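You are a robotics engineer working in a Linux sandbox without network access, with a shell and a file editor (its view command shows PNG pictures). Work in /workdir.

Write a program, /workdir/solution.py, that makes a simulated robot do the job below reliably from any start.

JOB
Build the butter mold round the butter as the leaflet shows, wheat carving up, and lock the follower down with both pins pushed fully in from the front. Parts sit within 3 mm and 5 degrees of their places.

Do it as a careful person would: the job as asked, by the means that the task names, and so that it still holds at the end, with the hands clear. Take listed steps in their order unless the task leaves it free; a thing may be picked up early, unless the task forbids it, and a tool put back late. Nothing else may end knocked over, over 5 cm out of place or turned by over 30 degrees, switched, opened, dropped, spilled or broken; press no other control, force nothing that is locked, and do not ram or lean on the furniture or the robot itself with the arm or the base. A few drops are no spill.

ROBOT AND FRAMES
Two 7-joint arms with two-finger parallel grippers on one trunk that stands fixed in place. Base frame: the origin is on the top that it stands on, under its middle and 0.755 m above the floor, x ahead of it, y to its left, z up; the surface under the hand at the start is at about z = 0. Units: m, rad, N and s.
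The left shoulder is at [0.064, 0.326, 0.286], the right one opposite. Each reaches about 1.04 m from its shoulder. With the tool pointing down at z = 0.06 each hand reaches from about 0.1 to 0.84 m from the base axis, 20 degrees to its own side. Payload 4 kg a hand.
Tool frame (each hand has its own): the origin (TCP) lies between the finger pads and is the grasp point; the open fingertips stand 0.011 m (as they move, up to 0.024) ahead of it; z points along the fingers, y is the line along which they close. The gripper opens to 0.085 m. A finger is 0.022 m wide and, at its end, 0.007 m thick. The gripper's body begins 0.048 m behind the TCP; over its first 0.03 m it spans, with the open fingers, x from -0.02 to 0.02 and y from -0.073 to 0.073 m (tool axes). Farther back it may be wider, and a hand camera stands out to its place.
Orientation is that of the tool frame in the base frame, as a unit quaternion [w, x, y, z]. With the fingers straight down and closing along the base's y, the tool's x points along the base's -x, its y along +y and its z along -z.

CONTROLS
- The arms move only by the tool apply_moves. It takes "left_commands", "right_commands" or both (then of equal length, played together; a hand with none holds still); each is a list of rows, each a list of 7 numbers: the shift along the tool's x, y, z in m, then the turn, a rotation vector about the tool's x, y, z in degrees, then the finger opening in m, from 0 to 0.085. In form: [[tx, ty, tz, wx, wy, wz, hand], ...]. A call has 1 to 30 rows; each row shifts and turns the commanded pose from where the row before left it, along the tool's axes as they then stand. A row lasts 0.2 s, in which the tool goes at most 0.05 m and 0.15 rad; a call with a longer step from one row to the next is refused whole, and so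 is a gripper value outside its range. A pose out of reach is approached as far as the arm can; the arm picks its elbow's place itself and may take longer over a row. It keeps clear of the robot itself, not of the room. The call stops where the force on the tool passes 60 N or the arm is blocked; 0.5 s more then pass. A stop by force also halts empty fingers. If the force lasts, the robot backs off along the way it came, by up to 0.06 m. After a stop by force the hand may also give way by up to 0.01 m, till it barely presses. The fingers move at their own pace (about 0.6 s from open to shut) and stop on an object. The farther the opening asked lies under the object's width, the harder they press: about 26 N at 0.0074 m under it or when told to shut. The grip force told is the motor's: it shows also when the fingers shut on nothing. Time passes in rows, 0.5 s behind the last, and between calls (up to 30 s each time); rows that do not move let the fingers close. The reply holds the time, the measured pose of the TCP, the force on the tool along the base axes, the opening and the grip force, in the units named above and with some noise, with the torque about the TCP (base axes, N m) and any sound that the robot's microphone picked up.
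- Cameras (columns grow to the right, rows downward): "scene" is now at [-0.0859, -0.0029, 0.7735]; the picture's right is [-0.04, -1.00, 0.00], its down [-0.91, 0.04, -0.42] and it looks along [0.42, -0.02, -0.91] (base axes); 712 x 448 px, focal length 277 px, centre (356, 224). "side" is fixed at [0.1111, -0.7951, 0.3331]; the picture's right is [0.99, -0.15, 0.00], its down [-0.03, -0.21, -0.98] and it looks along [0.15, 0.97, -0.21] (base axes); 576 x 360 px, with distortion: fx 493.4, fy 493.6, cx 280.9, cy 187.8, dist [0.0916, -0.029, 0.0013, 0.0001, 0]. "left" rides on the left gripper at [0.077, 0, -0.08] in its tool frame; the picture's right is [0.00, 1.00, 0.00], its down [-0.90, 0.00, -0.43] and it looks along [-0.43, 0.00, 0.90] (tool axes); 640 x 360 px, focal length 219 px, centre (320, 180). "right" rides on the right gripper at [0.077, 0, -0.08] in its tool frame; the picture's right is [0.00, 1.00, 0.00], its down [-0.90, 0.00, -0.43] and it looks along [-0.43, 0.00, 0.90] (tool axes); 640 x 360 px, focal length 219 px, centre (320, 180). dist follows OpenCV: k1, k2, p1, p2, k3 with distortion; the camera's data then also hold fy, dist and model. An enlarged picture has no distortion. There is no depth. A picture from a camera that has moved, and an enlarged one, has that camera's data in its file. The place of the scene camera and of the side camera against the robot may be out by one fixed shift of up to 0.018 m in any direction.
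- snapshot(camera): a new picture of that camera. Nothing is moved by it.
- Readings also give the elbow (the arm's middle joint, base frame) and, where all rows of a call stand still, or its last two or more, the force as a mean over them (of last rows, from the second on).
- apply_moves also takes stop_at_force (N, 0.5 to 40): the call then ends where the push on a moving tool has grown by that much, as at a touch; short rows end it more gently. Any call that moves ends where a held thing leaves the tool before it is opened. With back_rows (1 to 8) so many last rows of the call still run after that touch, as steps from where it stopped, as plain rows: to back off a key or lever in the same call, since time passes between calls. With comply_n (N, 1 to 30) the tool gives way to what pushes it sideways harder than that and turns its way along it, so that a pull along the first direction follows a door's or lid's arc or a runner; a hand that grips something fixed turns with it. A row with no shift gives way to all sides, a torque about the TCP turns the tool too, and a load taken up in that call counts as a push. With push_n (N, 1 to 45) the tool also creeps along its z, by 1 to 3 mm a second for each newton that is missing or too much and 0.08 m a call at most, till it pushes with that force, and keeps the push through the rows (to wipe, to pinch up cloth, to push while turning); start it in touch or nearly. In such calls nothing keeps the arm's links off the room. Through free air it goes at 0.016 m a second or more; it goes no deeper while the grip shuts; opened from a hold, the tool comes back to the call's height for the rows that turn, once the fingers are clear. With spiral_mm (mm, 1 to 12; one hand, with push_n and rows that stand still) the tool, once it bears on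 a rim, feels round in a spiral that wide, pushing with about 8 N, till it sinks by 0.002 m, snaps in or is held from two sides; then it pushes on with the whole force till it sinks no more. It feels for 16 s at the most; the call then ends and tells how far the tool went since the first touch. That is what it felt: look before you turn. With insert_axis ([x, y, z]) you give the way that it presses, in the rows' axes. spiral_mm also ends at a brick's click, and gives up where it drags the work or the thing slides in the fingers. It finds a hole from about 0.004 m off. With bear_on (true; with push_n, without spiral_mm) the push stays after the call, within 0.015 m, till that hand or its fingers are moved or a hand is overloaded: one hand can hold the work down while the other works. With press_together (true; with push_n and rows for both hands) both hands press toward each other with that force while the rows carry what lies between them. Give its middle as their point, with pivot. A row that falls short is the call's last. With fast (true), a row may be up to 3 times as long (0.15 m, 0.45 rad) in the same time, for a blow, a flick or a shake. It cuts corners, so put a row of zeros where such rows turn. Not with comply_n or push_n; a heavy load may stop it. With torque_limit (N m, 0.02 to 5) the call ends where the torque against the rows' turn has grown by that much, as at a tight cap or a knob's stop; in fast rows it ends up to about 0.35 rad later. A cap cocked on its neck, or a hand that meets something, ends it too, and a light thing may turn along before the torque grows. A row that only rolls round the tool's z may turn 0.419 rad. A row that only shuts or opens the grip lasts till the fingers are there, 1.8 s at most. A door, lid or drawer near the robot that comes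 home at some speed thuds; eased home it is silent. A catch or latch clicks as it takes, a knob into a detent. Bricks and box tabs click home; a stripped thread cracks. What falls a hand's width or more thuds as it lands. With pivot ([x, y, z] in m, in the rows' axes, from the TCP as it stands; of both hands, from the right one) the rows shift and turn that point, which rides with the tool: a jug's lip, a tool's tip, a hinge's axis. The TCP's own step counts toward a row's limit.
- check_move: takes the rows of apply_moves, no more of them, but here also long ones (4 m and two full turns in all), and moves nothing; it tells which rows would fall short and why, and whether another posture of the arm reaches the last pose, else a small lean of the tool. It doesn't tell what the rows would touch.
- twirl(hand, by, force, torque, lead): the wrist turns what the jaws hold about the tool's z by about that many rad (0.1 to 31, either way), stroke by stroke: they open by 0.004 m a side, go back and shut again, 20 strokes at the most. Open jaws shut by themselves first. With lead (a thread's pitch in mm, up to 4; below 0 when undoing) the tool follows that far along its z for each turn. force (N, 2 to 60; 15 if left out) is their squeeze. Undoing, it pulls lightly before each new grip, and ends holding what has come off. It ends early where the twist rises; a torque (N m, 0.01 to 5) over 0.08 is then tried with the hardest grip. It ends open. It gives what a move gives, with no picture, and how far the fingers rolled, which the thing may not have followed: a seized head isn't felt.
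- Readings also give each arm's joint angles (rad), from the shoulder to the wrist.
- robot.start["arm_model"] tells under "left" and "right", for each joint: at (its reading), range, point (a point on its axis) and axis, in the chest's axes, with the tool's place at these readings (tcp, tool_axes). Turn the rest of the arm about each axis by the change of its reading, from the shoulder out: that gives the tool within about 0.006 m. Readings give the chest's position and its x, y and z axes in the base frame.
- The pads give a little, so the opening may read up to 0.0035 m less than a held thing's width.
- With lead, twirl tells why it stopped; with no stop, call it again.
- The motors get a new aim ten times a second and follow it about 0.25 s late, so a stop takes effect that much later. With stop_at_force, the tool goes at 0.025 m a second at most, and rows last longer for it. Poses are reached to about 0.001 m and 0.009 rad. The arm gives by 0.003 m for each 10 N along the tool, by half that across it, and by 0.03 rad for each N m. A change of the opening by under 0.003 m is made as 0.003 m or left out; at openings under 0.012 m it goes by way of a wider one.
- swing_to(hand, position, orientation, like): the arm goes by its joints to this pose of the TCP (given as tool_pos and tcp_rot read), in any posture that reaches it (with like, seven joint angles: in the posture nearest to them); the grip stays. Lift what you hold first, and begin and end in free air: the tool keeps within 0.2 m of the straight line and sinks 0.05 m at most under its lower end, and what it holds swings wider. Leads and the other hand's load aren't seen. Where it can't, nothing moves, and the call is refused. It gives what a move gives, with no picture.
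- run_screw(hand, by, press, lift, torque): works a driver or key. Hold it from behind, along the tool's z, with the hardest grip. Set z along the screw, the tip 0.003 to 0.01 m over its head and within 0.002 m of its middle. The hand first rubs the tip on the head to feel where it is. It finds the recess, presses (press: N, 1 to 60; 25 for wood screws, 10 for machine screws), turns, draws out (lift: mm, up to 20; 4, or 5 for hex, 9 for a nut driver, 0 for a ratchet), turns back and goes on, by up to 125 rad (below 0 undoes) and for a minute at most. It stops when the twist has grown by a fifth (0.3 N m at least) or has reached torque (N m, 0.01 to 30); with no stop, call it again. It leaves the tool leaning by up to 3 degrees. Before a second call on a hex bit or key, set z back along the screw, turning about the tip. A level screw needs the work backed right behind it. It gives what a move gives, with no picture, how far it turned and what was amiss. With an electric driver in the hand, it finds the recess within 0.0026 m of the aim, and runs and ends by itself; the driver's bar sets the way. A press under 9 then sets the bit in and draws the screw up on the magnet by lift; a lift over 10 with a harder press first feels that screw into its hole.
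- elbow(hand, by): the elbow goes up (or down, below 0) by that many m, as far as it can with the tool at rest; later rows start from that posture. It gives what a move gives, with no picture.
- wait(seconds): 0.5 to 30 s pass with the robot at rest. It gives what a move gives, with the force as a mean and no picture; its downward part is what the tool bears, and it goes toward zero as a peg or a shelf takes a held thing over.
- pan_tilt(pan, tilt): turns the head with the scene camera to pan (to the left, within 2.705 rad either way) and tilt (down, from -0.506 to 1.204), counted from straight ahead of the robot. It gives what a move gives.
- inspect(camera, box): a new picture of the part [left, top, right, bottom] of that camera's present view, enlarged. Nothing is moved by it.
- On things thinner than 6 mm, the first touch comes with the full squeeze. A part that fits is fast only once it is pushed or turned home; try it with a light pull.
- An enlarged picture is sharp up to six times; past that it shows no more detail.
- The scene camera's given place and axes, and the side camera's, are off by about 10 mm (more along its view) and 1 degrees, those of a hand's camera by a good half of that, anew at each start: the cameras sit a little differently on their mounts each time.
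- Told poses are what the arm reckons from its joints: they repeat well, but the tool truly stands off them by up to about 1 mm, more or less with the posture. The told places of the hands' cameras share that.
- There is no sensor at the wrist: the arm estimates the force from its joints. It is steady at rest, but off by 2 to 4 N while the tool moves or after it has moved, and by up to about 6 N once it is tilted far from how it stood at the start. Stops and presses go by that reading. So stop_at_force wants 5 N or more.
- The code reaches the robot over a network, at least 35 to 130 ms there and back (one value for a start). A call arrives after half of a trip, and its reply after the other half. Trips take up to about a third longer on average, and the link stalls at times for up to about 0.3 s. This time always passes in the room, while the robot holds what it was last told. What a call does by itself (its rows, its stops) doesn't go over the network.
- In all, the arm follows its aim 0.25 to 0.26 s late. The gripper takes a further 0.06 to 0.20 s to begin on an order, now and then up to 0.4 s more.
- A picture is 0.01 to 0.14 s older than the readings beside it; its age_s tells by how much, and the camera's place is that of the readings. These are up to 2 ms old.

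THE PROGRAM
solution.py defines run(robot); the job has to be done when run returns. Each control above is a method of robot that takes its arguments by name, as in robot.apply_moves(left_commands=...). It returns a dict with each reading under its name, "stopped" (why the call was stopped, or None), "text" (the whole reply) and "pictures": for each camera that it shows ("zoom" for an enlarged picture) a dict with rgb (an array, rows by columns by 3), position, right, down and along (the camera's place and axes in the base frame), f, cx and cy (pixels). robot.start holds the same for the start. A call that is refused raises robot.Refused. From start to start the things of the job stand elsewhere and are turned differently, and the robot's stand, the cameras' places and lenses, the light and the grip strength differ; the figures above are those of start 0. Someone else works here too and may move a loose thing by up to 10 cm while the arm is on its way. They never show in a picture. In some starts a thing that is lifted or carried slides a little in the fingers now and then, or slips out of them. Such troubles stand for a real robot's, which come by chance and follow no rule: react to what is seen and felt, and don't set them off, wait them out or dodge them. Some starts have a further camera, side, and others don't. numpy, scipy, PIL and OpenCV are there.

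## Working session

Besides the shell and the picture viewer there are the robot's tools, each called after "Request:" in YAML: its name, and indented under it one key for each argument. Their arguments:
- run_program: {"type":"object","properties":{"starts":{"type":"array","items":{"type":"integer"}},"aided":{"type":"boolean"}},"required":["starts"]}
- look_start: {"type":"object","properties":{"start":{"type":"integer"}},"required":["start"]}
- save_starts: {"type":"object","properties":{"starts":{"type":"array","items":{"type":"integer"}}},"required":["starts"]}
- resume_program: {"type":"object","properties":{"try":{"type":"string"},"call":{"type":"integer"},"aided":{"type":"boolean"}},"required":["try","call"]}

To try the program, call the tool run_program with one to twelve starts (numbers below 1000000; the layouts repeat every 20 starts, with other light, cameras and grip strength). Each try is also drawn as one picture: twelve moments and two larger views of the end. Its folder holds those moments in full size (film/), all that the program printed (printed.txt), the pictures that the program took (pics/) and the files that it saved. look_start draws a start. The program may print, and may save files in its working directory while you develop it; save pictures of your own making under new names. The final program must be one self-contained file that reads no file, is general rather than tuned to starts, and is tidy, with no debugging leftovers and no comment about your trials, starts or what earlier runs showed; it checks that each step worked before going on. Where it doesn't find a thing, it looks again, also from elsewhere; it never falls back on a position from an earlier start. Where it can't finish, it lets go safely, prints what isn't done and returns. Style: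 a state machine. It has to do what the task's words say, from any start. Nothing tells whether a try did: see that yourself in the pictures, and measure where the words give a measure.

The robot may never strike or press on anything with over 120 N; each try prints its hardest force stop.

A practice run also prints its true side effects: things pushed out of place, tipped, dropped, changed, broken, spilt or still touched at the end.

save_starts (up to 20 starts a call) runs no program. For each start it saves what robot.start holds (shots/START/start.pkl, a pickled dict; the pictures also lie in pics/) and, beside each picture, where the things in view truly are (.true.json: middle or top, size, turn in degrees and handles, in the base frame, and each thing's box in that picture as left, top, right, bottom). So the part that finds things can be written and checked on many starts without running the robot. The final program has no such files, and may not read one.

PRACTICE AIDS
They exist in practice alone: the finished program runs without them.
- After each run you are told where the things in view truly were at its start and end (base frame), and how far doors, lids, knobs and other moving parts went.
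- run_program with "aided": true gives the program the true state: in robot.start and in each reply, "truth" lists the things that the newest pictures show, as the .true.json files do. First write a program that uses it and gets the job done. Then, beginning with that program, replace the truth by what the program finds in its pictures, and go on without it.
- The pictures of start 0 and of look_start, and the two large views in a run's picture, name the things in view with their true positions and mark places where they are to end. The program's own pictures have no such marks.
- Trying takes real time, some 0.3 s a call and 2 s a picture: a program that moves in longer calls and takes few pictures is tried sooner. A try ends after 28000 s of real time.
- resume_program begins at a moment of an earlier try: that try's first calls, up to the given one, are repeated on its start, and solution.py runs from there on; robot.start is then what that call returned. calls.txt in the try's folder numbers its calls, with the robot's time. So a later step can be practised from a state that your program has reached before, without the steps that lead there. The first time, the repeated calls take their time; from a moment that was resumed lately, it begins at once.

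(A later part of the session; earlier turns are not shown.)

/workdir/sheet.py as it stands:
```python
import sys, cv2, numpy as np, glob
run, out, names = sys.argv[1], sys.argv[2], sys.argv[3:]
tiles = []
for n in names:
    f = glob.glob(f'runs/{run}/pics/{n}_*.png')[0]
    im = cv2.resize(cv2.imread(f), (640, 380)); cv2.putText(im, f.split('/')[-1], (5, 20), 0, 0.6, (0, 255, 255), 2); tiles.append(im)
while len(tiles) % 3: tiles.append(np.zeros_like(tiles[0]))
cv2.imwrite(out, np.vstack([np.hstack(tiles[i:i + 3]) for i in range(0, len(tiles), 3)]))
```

View /tmp/s810.png

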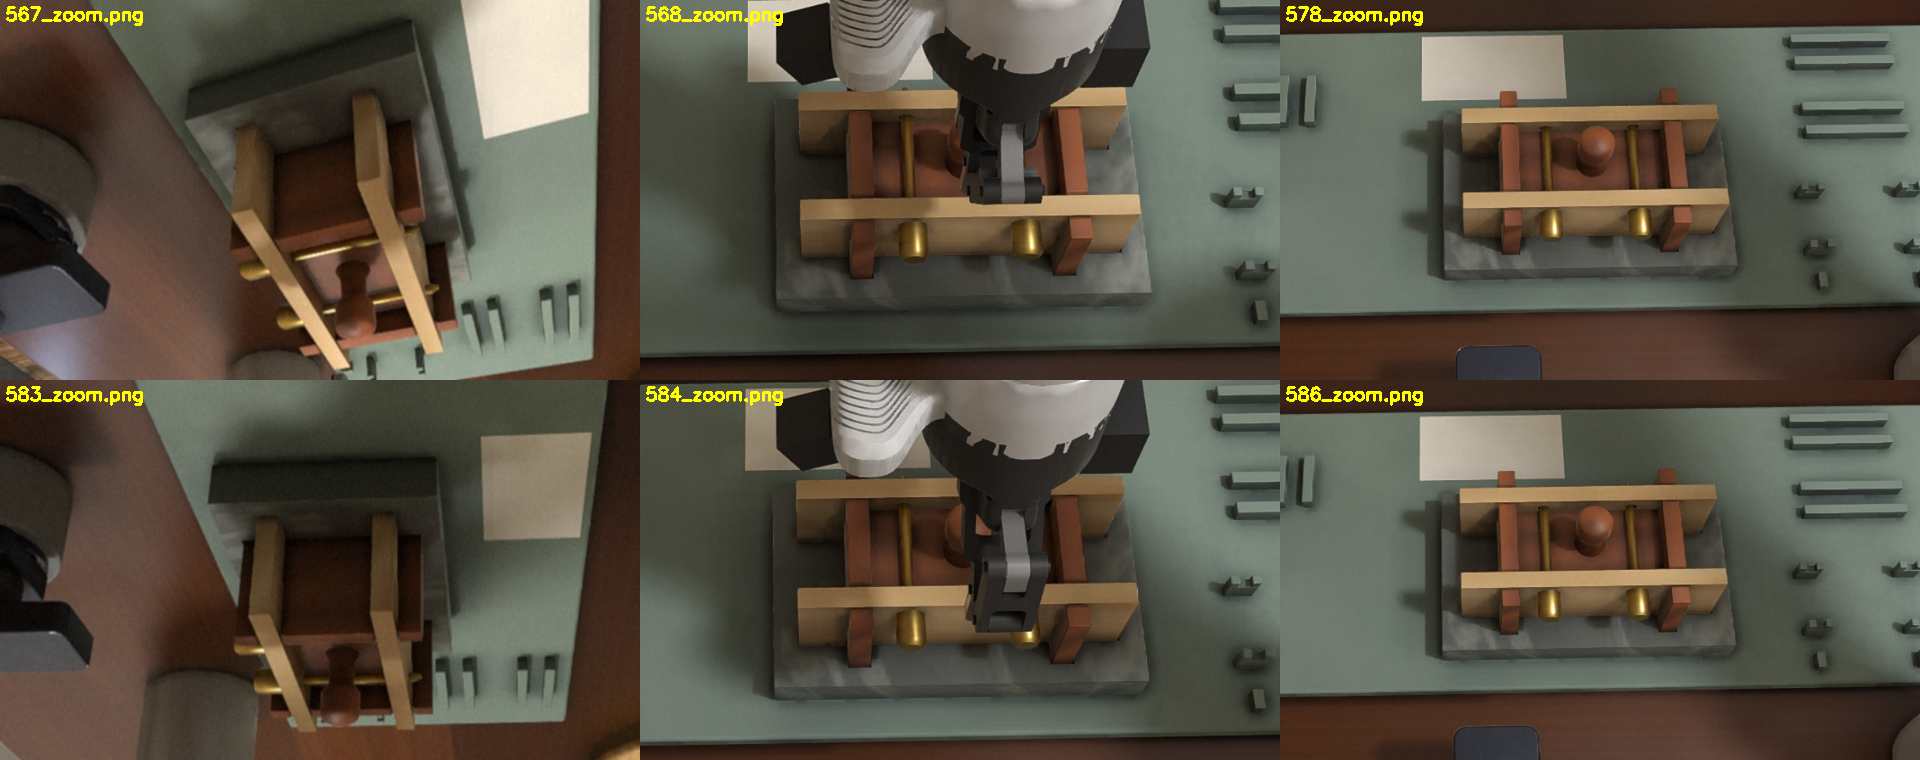

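```bash
cd /workdir; ls runs/061_start810/pics/*.png | sed 's/.*\///' | awk -F_ '$1>=380 && $1<=530' | tr '\n' ' '; cat src/e_job.py
```

```text
381_left.png 382_zoom.png 383_zoom.png 393_left.png 394_zoom.png 395_zoom.png 399_zoom.png 414_zoom.png 417_zoom.png 441_zoom.png 476_left.png 481_left.png 484_left.png 487_zoom.png 488_zoom.png 507_zoom.png 510_zoom.png 512_left.png 517_left.png 519_zoom.png 521_right.png 

# ---------------------------------------------------------------- finding things

WORK_MIDDLE, WORK_EXTENT = (0.28, 0.0), (0.22, 0.47)
SURE = 0.5              # the belief from which a thing counts as seen
LOOSE = spread(8, 8, 8, 6, 6, 6)
FIXED = np.zeros(6)


@dataclass(eq=False)
class Part:
    kind: Kind
    pose: np.ndarray
    surveyed: bool = False

    @property
    def solid(self):
        return self.pose, self.kind.shape.bulk

    @property
    def corners(self):
        return apply(self.pose, self.kind.shape.corners)

    @property
    def extent(self):
        return np.array([self.corners.min(0), self.corners.max(0)])

    @property
    def middle(self):
        return self.extent.mean(0)

    def in_sight(self, view, solids):
        return view.shows(apply(self.pose, self.kind.shape.core), solids).mean() > 0.5

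    def sunk_in(self, solids):
        """Whether much of the part would lie within other things."""
        points = apply(self.pose, self.kind.shape.core[::9])
        return np.mean([clearance(point[None], solids) < 0 for point in points]) >= 0.2

    def covers(self, other):
        """Whether the other's middle lies on this part, as seen from above."""
        return clearance(np.array([[*other.middle[:2], self.middle[2]]]), [self.solid]) < 10 * MM


def around(points, margin):
    """The corners of a box that holds the points with a margin."""
    return cloud(np.stack([points.min(0) - margin, points.max(0) + margin], -1)[None], 10.0)


def levelled(pose, height):
    """The pose set upright at a height, with its x turned away from the robot."""
    yaw = np.degrees(np.arctan2(pose[1, 0], pose[0, 0]))
    return shift(*pose[:2, 3], height) @ turn('z', (yaw + 90) % 180 - 90)


def best_fit(kind, guesses, views, doubt, reach, solids=(), rating=belief):
    """Fit a part from each guess; gives the belief and the pose of the best fit."""
    poses = [fit(kind.shape, guess, views, doubt, reach, solids) for guess in guesses]
    return surest((rating(kind.shape, kind.tint, pose, views, solids), pose) for pose in poses)


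def surest(fits):
    return max(fits, key=lambda found: found[0])


def loose_fit(kind, guesses, views, doubt, reach, solids):
    """The best fit of a part that lies about."""
    sure, pose = best_fit(kind, guesses, views, doubt, reach, solids, lone_belief)
    return sure, rolled_level(pose) if kind is PIN else pose


def staying_level(pose, any_height):
    """The doubt about a part that lies level like this."""
    plumb = np.abs(pose[2, :3]) > 0.5
    return LOOSE * np.r_[~plumb | any_height, plumb]


def righted(kind, pose):
    """The pose tipped about the part's middle until one of its axes stands plumb."""
    axis = pose[:3, np.abs(pose[2, :3]).argmax()]
    tipping = np.cross(axis * np.sign(axis[2]), UP)
    middle = shift(*Part(kind, pose).middle)
    return middle @ twist(np.r_[0, 0, 0, unit(tipping) * np.arcsin(np.linalg.norm(tipping))]) @ inv(middle) @ pose


def resting_fit(kind, guesses, views, reach, solids):
    """Fit a part from nearby. A small tilt hardly shows, so it counts as level unless a tilt fits clearly better."""
    if kind is PIN:
        return loose_fit(kind, guesses, views, LOOSE, reach, solids)
    upright = [righted(kind, guess) for guess in guesses]
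    level = surest(loose_fit(kind, [pose], views, staying_level(pose, True), reach, solids) for pose in upright)
    leaning = [*guesses, *(level[1] @ turn(axis, degrees) for degrees in (10, -10) for axis in 'xy')]
    tilted = loose_fit(kind, leaning, views, LOOSE, reach, solids)
    clearly = tilted[0] > level[0] + 0.04 and apart(tilted[1], righted(kind, tilted[1]))[1] > 6.5
    return tilted if clearly else level


def held_fit(kind, pose, tool, views, solids):
    """Fit a part that may have slid in the fingers, or tipped between them."""
    def tipped(pivot, axes, most, step):
        turns = [turn(axis, degrees) for axis in axes for degrees in range(-most, most + 1, step)]
        return [pose @ pivot @ tipping @ inv(pivot) for tipping in turns]

    slid = [shift(z=-slide * MM) @ pose for slide in range(-4, 29, 4)]
    slid += [shift(*side * MM * tool[:3, 0]) @ pose for side in (5, -5)]
    if kind is PIN:
        from_side = len(views) > 1
        guesses = tipped(shift(kind.grip.offsets[0] * MM), 'y', 32, 4) + slid if from_side else slid
        views = [view.yellows(kind.tint) for view in views]
        return best_fit(kind, guesses, views, spread(3, 1, 4, 0, 5 * from_side, 1), 4 * MM, solids)
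    if kind is FOLLOWER:
        guesses = tipped(shift(z=43 * MM), 'xy', 24, 6) + slid
        return best_fit(kind, guesses, views, spread(2, 2, 4, 4, 4, 4), 4 * MM, solids)
    doubt = spread(3, 0.5, 4, 0.5, 4, 0.5)
    sure, found = best_fit(kind, [pose], views, doubt, 4 * MM, solids)
    if sure < 0.8 or apart(found, pose)[0] > 2 * MM:
        sure, found = best_fit(kind, slid, views, doubt, 4 * MM, solids)
    if sure < 0.7:
        guesses = [found, *tipped(shift(*apply(inv(pose) @ tool, [0, 0, 0.011])), 'y', 88, 8)]
        sure, found = best_fit(kind, guesses, views, doubt, 4 * MM, solids)
    return sure, found


def seated_fit(kind, goal, others, views, doubt, solids):
    """Fit a part at its goal or at other likely poses; a pin, anywhere on its way in."""
    if kind is PIN:
        others, doubt = [goal @ shift(-out * MM) for out in range(4, 45, 4)], spread(4, 1, 1, 0, 1, 1)
    return best_fit(kind, [goal, *others], views, doubt, 3.5 * MM, solids)


def blank(kind, pose, views, solids):
    """Whether the part is the block, and its upper face lacks the wheat: dark marks that lie askew to the grain."""
    if kind is not BLOCK:
        return False
    face = apply(pose, np.stack(np.meshgrid(np.arange(-38, 39), np.arange(-17, 18), [12]), -1)[:, :, 0] * MM)
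    marks = []
    for view in views:
        light = np.log(view.sample(view.project(face)).mean(-1) + 0.02).astype(np.float32)
        dark = cv2.morphologyEx(light, cv2.MORPH_BLACKHAT, np.ones((1, 9)))
        marks += list(dark.ravel()[view.shows(face.reshape(-1, 3), [*solids, (pose, BLOCK_SHAPE.boxes)])] > 0.1)
    return len(marks) > 500 and np.mean(marks) < 0.1


def free_fit(kind, near, views, slab, solids):
    """Fit a part that may lie any way up, at a pose or somewhere near it."""
    def evidence(found):
        return found[0] * sum(len(view.outline(kind.shape, found[1], solids)[0]) for view in views) ** 0.5

    guesses = [Part(kind, near)]
    for pose in hunt(kind.shape, kind.tint, views, guesses[0].middle, apply(slab, BOARD_CORNERS), solids):
        part = Part(kind, pose)
        if len(guesses) < 9 and all(cdist(part.corners, other.corners).min(1).max() > 9 * MM for other in guesses):
            guesses += [part, Part(kind, flipped(kind, pose))]
    for view in views[:2]:
        level = search(kind, view, guesses[0].middle, (0.12, 0.12), [BOARD_TOP, 0.0], solids, 2)
        guesses += [Part(kind, pose) for _, pose in level[:2]]
    sure, pose = max((loose_fit(kind, [part.pose], views, LOOSE, 7 * MM, solids) for part in guesses), key=evidence)
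    if kind in (BLOCK, BUTTER) and pose[2, 2] < 0:
        pose = flipped(kind, pose)
    return sure, flipped(kind, pose) if blank(kind, pose, views, solids) else pose


def search(kind, view, middle, extent, grounds, solids=(), count=5):
    """Parts of a kind lying around a middle, on one of the ground heights: (belief, pose), the surest first.

    The first way to lie, on the first ground, is how the parts come; the others count for less.
    """
    found = []
    for unusual, (ground, rest) in enumerate(itertools.product(grounds, kind.rests)):
        for place in spot(view, rest.plan, ground + rest.top, kind.tint, middle, extent, count):
            guesses = [place @ shift(z=ground) @ pose for pose in rest.poses]
            doubt = LOOSE if kind is SLAB else staying_level(guesses[0], False)
            sure, pose = loose_fit(kind, guesses, [view], doubt, 6 * MM, solids)
            if sure > SURE and not Part(kind, pose).sunk_in(solids):
                found.append((0.8 * sure if unusual else sure, pose))
    return sorted(found, key=lambda item: -item[0])


def sight_slab(view, middle, extent):
    """The slab's pose as a camera sees it that may sit nearer or further off than told; None if it isn't seen."""
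    found = []
    for error in (0, 12, -12, 24, -24, 36, -36):
        found += search(SLAB, view, middle, extent, [BOARD_TOP + error * MM], count=3)
        if found and surest(found)[0] > 0.8:
            break
    return surest(found)[1] if found else None


def hand_eye(views, sightings):
    """A camera's correction on its mount, and the slab's pose, from the slab as seen in each view."""
    def unpack(values):
        return twist(values[:6]), levelled(sightings[0], SLAB_TOP) @ twist([*values[6:8], 0, 0, 0, values[8]])

    def misses(values):
        mount, slab = unpack(values)
        seen = [untwist(inv(slab) @ view.pose @ mount @ inv(view.pose) @ pose) for view, pose in zip(views, sightings)]
        return np.r_[np.ravel(seen / spread(1, 1, 1, 1, 1, 0.5)), values[:6] / spread(6, 6, 12, 1, 1, 1)]

    return unpack(least_squares(misses, np.zeros(9), loss='soft_l1').x)


# ---------------------------------------------------------------- the job

@dataclass(eq=False)
class Grasp:
    cost: float
    name: tuple             # tells this way of taking the part from the others: how the hand stands, and where
    arm: Arm
    grip: Grip
    variant: np.ndarray     # the turn of the part that leaves its look unchanged, under which it is taken
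    hold: np.ndarray        # the tool's pose in the part's axes
    back: np.ndarray        # the side from which the tool comes, in the part's axes
    place: np.ndarray       # where the part is let go, in the slab's axes


def choices(kind):
    """The turns under which a part may be taken, and the hand's leans and yaws on it; each with its cost."""
    if kind is PIN:
        turns = [(lean, yaw, abs(lean) * 0.015 + (yaw == 0) * 0.4) for lean in (0, 20, -20) for yaw in (180, 0)]
        return [(turn('x', roll), abs(roll) * 0.015) for roll in (0, 25, -25)], turns
    turns = [(lean, 0, abs(lean) * 0.03) for lean in (0, 20, -20, 35, -35)]
    return [(np.eye(4), 0), (HALF_TURN, 0)], turns + [(0, 90, 0.18)] * (kind is FOLLOWER)


class GiveUp(Exception):
    pass


class Job:
    """The state machine: each state is a method that returns the next state."""

    TRIES = 12

    def __init__(self, robot):
        self.rig = Rig(robot)
        self.slab = None            # the pose of the slab's top
        self.placed = {}            # the steps done: their parts' poses in the slab's axes
        self.mold = SLAB            # the look of the slab with these parts
        self.loose = []             # the parts known to lie about
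        self.stands = []            # the emptied racks and cradles
        self.mistaken = []          # what looked like a part from afar only
        self.rechecked = []         # the steps that were gone back to
        self.step = self.part = self.grasp = self.holding = None
        self.tries, self.failed_grasps = 0, []

    def run(self):
        state = self.prepare
        try:
            while state:
                state = state()
        except (GiveUp, self.rig.robot.Refused) as reason:
            self.give_up(reason)

    # ------------------------------------------------------------ what is where

    def parts(self):
        """Everything known to stand there, but for the part at hand."""
        built = [Part(step.kind, self.slab @ pose) for step, pose in self.placed.items()]
        return [Part(SLAB, self.slab), *built, *(part for part in self.loose if part is not self.part)]

    def solids(self):
        return [part.solid for part in self.parts()]

    def obstacles(self):
        return [*self.solids(), *self.stands, (shift(self.slab[0, 3]), FENCE)]

    def skyline(self, start, end, margin=0.13):
        """The height of the tallest thing near the way from one pose to another."""
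        way = np.linspace(start[:2, 3], end[:2, 3], 20)
        corners = np.vstack([part.corners for part in [*self.parts(), *self.loose]])
        near = np.linalg.norm(corners[:, None, :2] - way, axis=-1).min(1) < margin
        return corners[near, 2].max(initial=SLAB_TOP)

    def way(self, start, end, hanging=0.025):
        """Waypoints over everything, for a tool with something hanging that far below it."""
        return route(start, end, self.skyline(start, end) + hanging + 0.03)

    def park(self, *arms):
        for arm in arms:
            arm.park(self.skyline(arm.aim, arm.parking) + 0.06 if self.slab is not None else 0.3)

    def work_area(self):
        return around(np.array([[*WORK_MIDDLE, 0.04]]), np.array([*WORK_EXTENT, 0.04]))

    def other_views(self):
        """Pictures from elsewhere, for when the scene camera doesn't show a thing."""
        yield self.rig.scene.look()
        for arm in self.rig.arms:
            for x, y in ((0.26, 0.26), (0.30, 0.05), (0.24, -0.16)):
                tool = shift(x, y * arm.side, 0.24) @ turn('z', 180) @ DOWN
                if arm.reaches(*route(arm.aim, tool, 0.24)):
                    arm.travel(*route(arm.aim, tool, 0.24))
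                    yield arm.camera.look()
            self.park(arm)

    def pin_out(self):
        """If the part at hand is a pin in its hole: how far it sticks out of its place. Else None."""
        local = inv(self.slab @ self.step.place) @ self.part.pose
        in_line = np.linalg.norm(local[1:3, 3]) < 11 * MM and local[0, 0] > np.cos(np.radians(20))
        return -local[0, 3] if self.step.kind is PIN and in_line and -local[0, 3] < PIN_TRAVEL else None

    def before_mold(self):
        """The solids that may hide some of the mold."""
        return [part.solid for part in {*self.loose, self.part} if part]

    def measure_mold(self, view):
        """Follow the mold, which stands loose, in a picture of the working hand. Tells whether it was seen."""
        doubt, solids = spread(3, 3, 0.7, 0.1, 0.1, 1), self.before_mold()
        sure, pose = best_fit(self.mold, [self.slab], [view], doubt, 5 * MM, solids)
        if sure < 0.7:
            for _, found in search(self.mold, view, self.slab[:3, 3], (0.12, 0.12), [BOARD_TOP], solids)[:1]:
                sure, pose = best_fit(self.mold, [self.slab, levelled(found, SLAB_TOP)], [view], doubt, 5 * MM, solids)
        if sure > SURE:
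            self.slab = pose
        return sure > SURE

    def align(self, view):
        """Correct a picture's pose by the mold in it. Tells whether the mold is where it was."""
        fit(self.mold.shape, self.slab, [view], FIXED, 4 * MM, self.before_mold(), spread(2, 2, 2, 0.15, 0.15, 0.15))
< truncated lines 321-639 >
...art.pose, planned)[0] > 0.025 or apart(part.pose, planned)[1] > 25:
            return self.plan_grasp
        overs = [self.taking(back) for back in self.standoff() + np.linspace(0, 0.06, 7)]
        over = next((tool for tool in overs if self.hand_room(tool) > 4 * MM), overs[-1])
        if arm.travel(at_height(over, max(arm.aim[2, 3], over[2, 3])), step=0.02):
            arm.move(over, step=0.005, guard=10)
        if apart(arm.pose, over)[0] > 4 * MM:
            return self.grasp_failed(arm.touching)
        second = arm.camera.look(around(part.corners, 0.012))
        guesses = [shift(*depth * MM * unit(first.eye - part.middle)) @ part.pose for depth in (0, 5, -5, 10, -10)]
        _, pose = resting_fit(kind, guesses, [first, second], 4 * MM, solids)
        if belief(kind.shape, kind.tint, pose, [second], solids) < SURE or blank(kind, pose, [first, second], solids):
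            return self.not_seen()
        part.pose = pose
        return self.take

    def standoff(self):
        """How far back on its way the fingertips are well clear of the part at hand."""
        grasp = self.grasp
        tips = apply(grasp.hold, [0, 0, fingertip(grasp.grip.opening)])
        return max(((self.step.kind.shape.corners - tips) @ grasp.back).max() + 0.012, 0.02)

    def grasp_failed(self, touched=True):
        self.failed_grasps.append(self.grasp.name)
        return self.survey if touched else self.plan_grasp

    def not_seen(self):
        """A part that was just seen from all sides may only be hard to see from where this grasp has the camera."""
        return self.grasp_failed() if self.part.surveyed else self.survey

    def take(self):
        arm, part, kind = self.grasp.arm, self.part, self.step.kind
        over, tool = self.taking(self.standoff()), self.taking()
        if self.hand_room(tool) < -1.5 * MM:
            return self.plan_grasp
        if not arm.move(over, tool, step=0.005, guard=7):
            arm.move(over)
            return self.grasp_failed()
        sure, pose = best_fit(kind, [part.pose], [arm.camera.look()], spread(4, 4, 1, 1, 1, 3), 5 * MM, self.solids())
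        if sure < 0.7 * SURE or apart(pose, part.pose)[0] > 4 * MM:
            arm.move(over)
            return self.not_seen()
        if kind is BUTTER:
            arm.pinch(kind.grip.width)
        else:
            arm.grip(0.0)
        if not self.holds():
            arm.grip(self.grasp.grip.opening)
            arm.move(over)
            return self.grasp_failed()
        if kind.stand is not None and self.tries == 1:
            self.stands.append((part.pose, kind.stand))
        self.loose.remove(part)
        self.holding, self.mistaken = tool, []
        return self.carry if self.pin_out() is None else self.straighten_pin

    def holds(self):
        return self.grasp.arm.holds(self.grasp.grip.width)

    def hand_over(self):
        """Take the part from the hand that holds it out, in the grip for putting it in."""
        given, giver, taker = self.grasp, self.grasp.arm, self.rig.other(self.grasp.arm)
        self.part.pose = giver.pose @ inv(given.hold)
        grasps = self.grasps([taker], self.step.kind.grip, giver.solids[:1])
        if self.choose(grasps, lambda: [self.taking(0.09), self.taking()]) and self.close_in(giver):
            giver.grip(given.grip.opening)
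            giver.move(giver.aim @ shift(z=-0.06), step=0.015)
            giver.travel(giver.parking)
            self.holding = self.slab @ SPARE_PLACE @ self.grasp.hold
            return self.carry
        taker.travel(taker.aim @ shift(z=-0.07), taker.parking)
        self.grasp = given
        return self.put_back if self.holds() else self.dropped

    def close_in(self, giver):
        """Look at the part in the giver's hand, and grip it. Tells whether the other hand has it."""
        arm, part, views = self.grasp.arm, self.part, [giver.camera.look()]
        for back in (0.09, self.standoff()):
            if not arm.travel(self.taking(back), opening=self.grasp.grip.opening):
                return False
            views.append(arm.camera.look(around(part.corners, 0.02)))
            guesses = [part.pose, *(part.pose @ turn(axis, degrees) for axis in 'xyz' for degrees in (6, -6))]
            sure, part.pose = best_fit(part.kind, guesses, views, LOOSE, 6 * MM)
            if sure < SURE:
                return False
        if not arm.move(self.taking(self.standoff()), self.taking(), step=0.005, guard=7):
            return False
        arm.grip(0.0)
        if not self.holds():
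            arm.grip(self.grasp.grip.opening)
        return self.holds()

    # ------------------------------------------------------------ states: putting it in

    def carry(self):
        arm = self.grasp.arm
        arm.move(shift(z=0.015) @ arm.aim, step=0.008)
        for _ in range(2):
            way = self.carrying(arm.aim)
            if not self.holds() or arm.travel(*way) or apart(arm.pose, way[-1])[0] < 0.02:
                break
            arm.rise(way[0][2, 3])
        if not self.holds():
            return self.dropped
        if apart(arm.pose, way[-1])[0] > 0.03:
            return self.put_back
        if self.handing():
            return self.hand_over
        self.watch(self.rig.other(arm))
        return self.insert

    def dropped(self):
        print(f'{self.step.name} slipped out of the fingers; looking for it')
        arm, self.holding = self.grasp.arm, None
        self.part.pose = arm.pose @ inv(self.grasp.hold)
        arm.move(shift(z=0.03) @ arm.aim, opening=self.grasp.grip.opening)
        return self.check if np.linalg.norm((self.part.pose - self.slab)[:2, 3]) < 0.07 else self.survey

    def measure_hold(self):
        """See how the part sits in the fingers, where it may have slid. Tells whether it was seen."""
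        arm, kind, needed = self.grasp.arm, self.step.kind, SURE
        if kind is BUTTER:      # its soft outline fits wrong poses fairly well, too
            kind, needed = replace(kind, shape=butter_shape(arm.width / MM)), 0.65
        self.part.pose = arm.pose @ inv(self.grasp.hold)
        sure, pose = held_fit(kind, self.part.pose, arm.pose, self.all_views(arm), self.solids())
        if sure > needed:
            self.part.pose, self.grasp.hold = pose, inv(pose) @ arm.pose
        return sure > needed

    def insert(self):
        arm, kind = self.grasp.arm, self.step.kind
        for attempt in range(5):
            if not self.holds():
                return self.dropped
            if not self.measure_hold():
                arm.travel(shift(z=0.01) @ arm.aim)
                continue
            start, end = self.lining_up()
            if self.hand_room(end) < -4 * MM or apart(arm.aim, start)[1] > 35:
                break
            if attempt == 0 or apart(arm.aim, start)[0] > 4 * MM:
                arm.travel(at_height(start, max(start[2, 3], arm.aim[2, 3])), start, step=0.015)
                if not (self.holds() and self.measure_hold()):
                    continue
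                start, end = self.lining_up()
            if (self.slide_in if kind in (FOLLOWER, PIN) else self.lower)(start, end) or not self.holds():
                return self.let_go
            arm.travel(start, step=0.01)
        return self.put_back

    def lower(self, start, end):
        """Lower the part gently; a wall that meets a rim feels round for its groove. Tells whether it got there."""
        arm, kind = self.grasp.arm, self.step.kind
        seat = shift(z=-kind.press) @ end
        arm.move(shift(z=-0.003) @ start, seat, step=0.002, guard=7)
        for radius in (1.5, 2.0, 2.5) if kind in (SHORT, LONG) else ():
            if apart(arm.pose, end)[0] < 2 * MM or not self.holds():
                break
            bearing = at_height(end, arm.pose[2, 3] - 2 * MM)
            around_it = [shift(*point) @ bearing for point in circle(np.zeros(3), UP, radius * MM, 10)]
            arm.move(bearing, *around_it, *around_it[1:], bearing, guard=16)
            arm.move(seat, step=0.002, guard=7)
        return apart(arm.pose, end)[0] < 2.5 * MM

    def slide_in(self, start, end):
        """Slide in a part that would tip in the fingers at a rim with hardly any force, looking at it on the way."""
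        arm, hold, way = self.grasp.arm, self.grasp.hold, unit(end[:3, 3] - start[:3, 3])
        arm.move(shift(*0.003 * way) @ start, shift(*0.018 * way) @ start, step=0.002, guard=7)
        if self.rig.readings['stopped'] or not self.measure_hold() or apart(hold, self.grasp.hold)[1] > 4:
            return False
        arm.move(shift(z=-self.step.kind.press) @ end, step=0.003, guard=7)
        return apart(arm.pose, end)[0] < 2.5 * MM

    def straighten_pin(self):
        """Line up a pin that hangs in the front wall, and slide it on. Lifting it would lift the mold."""
        arm, out, self.holding = self.grasp.arm, self.pin_out(), None
        self.watch(self.rig.other(arm))
        if self.measure_hold():
            drawn_back = self.slab @ shift(-out - 4 * MM) @ self.step.place @ self.grasp.hold
            arm.move(drawn_back, self.lining_up()[1], step=0.002, guard=7)
        return self.let_go

    def put_back(self):
        """Return the part to where it was taken, to take it anew."""
        arm = self.grasp.arm
        self.failed_grasps.append(self.grasp.name)
        arm.travel(*self.way(arm.aim, shift(z=0.04) @ self.holding, 0.09))
        arm.move(self.holding, step=0.005, guard=7)
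        arm.grip(self.grasp.grip.opening)
        self.part.pose, self.holding = arm.pose @ inv(self.grasp.hold), None
        return self.survey

    def let_go(self):
        arm, kind = self.grasp.arm, self.step.kind
        self.part.pose = arm.pose @ inv(self.grasp.hold)
        arm.grip(self.grasp.grip.opening)
        self.holding = None
        if kind is PIN:
            arm.move(self.slab @ shift(-0.022) @ inv(self.slab) @ arm.aim, step=0.01)
        arm.move(shift(z=0.02) @ arm.aim, step=0.008)
        return self.check

    def check(self):
        """See whether the part that was let go sits in its place; where it doesn't show, look from other sides."""
        arm, kind = self.grasp.arm, self.step.kind
        for _ in self.overlook(arm):
            views = self.all_views(arm)
            goal = nearest_twin(kind, self.slab @ self.step.place, self.part.pose)
            others = [self.part.pose, shift(z=4 * MM) @ goal, shift(z=8 * MM) @ goal]
            sure, pose = seated_fit(kind, goal, others, views, spread(3, 3, 3, 3, 3, 3), self.solids())
            if sure > SURE:
                break
        else:
            return self.survey
        self.part.pose = flipped(kind, pose) if blank(kind, pose, views[:1], self.solids()) else pose
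        return self.judge() or self.survey

    def judge(self):
        """The next state, if the part at hand sits in its place or is a pin that only needs a push."""
        pose, out = self.part.pose, self.pin_out()
        if out is not None and out > 1.2 * MM:
            return self.push_pin if out < PIN_BORNE else None
        distance, angle = apart(nearest_twin(self.step.kind, self.slab @ self.step.place, pose), pose)
        if distance < 2.5 * MM and angle < 4:
            self.placed[self.step] = inv(self.slab) @ pose
            self.mold = mold_of(self.placed)
            return self.next_step
        return None

    def push_pin(self):
        """Push the pin home with the side of the shut fingers."""
        self.count_try()
        home, out, worker = self.slab @ self.step.place, self.pin_out(), self.grasp.arm
        for arm, yaw in itertools.product((worker, self.rig.other(worker)), (180, 0)):
            if arm is not self.grasp.arm:
                self.park(worker, arm)
                self.grasp.arm = arm
            fingers = shift(-0.054 - 0.011, 0, fingertip(0.0) - 0.007) @ turn('z', yaw) @ DOWN
            behind, end = home @ shift(-out - 0.010) @ fingers, home @ shift(2.5 * MM) @ fingers
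            over = at_height(behind, 0.17)
            there = self.way(arm.aim, over) if arm is not worker else [at_height(arm.aim, 0.17), over]
            if arm.reaches(*there, behind, end):
                arm.travel(*there, opening=0.0)
                if arm.travel(behind, step=0.02):
                    arm.move(end, step=0.0015, guard=6)
                arm.move(behind, over, step=0.02)
                arm.grip(0.03)
                self.watch(self.rig.other(arm))
                return self.check
        raise GiveUp(f'{self.step.name} is out of reach for pushing')

    # ------------------------------------------------------------ states: ending

    def finish(self):
        self.park(*self.rig.arms)
        if self.back_to_displaced():
            return self.check
        print('The mold is built and both pins are in.')
        return None

    def back_to_displaced(self):
        """With the hands clear, look at the walls, follower and pins; go back to the step of one that has moved."""
        view = self.rig.scene.look(around(Part(SLAB, self.slab).corners, 0.05))
        self.align(view)
        built = {step: Part(step.kind, self.slab @ pose) for step, pose in self.placed.items()}
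        for step, part in built.items():
            if step.kind in (BLOCK, BUTTER) or self.rechecked.count(step) > 1:
                continue
            solids = [Part(SLAB, self.slab).solid, *(other.solid for other in built.values() if other is not part)]
            sure, pose = seated_fit(step.kind, part.pose, [], [view], spread(2, 2, 1, 1, 1, 1), solids)
            if sure < SURE or apart(pose, part.pose)[0] > 2.5 * MM:
                del self.placed[step]
                self.step, self.part, self.tries, self.mold = step, part, 0, mold_of(self.placed)
                self.rechecked.append(step)
                return True
        return False

    def give_up(self, reason):
        try:
            if self.holding is not None:
                self.put_back()
            self.park(*self.rig.arms)
        except self.rig.robot.Refused:
            print('The arms could not be moved aside.')
        print(f'Stopped: {reason}. Not done:', ', '.join(step.name for step in STEPS if step not in self.placed))


def rolled_level(pose):
    """The pose of a round thing, rolled about its x so that its y lies level."""
    return pose @ turn('x', np.degrees(np.arctan2(-pose[2, 1], pose[2, 2])))


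def flipped(kind, pose):
    """The pose turned upside down, end over end, with the body of the part staying in its place."""
    return pose @ shift(z=10 * MM if kind is FOLLOWER else Part(kind, np.eye(4)).extent[:, 2].sum()) @ turn('y', 180)


def nearest_twin(kind, pose, other):
    """Of the poses under which a part looks the same, the one nearest to another."""
    return pose if kind is PIN else min((pose, pose @ HALF_TURN), key=lambda twin: apart(twin, other)[1])


def run(robot):
    Job(robot).run()
```

```bash
cd /workdir; python sheet.py 061_start810 /tmp/s810.png 399 414 417 441 476 481 484 487 488 507 510 512
```

```text
(no output)
```

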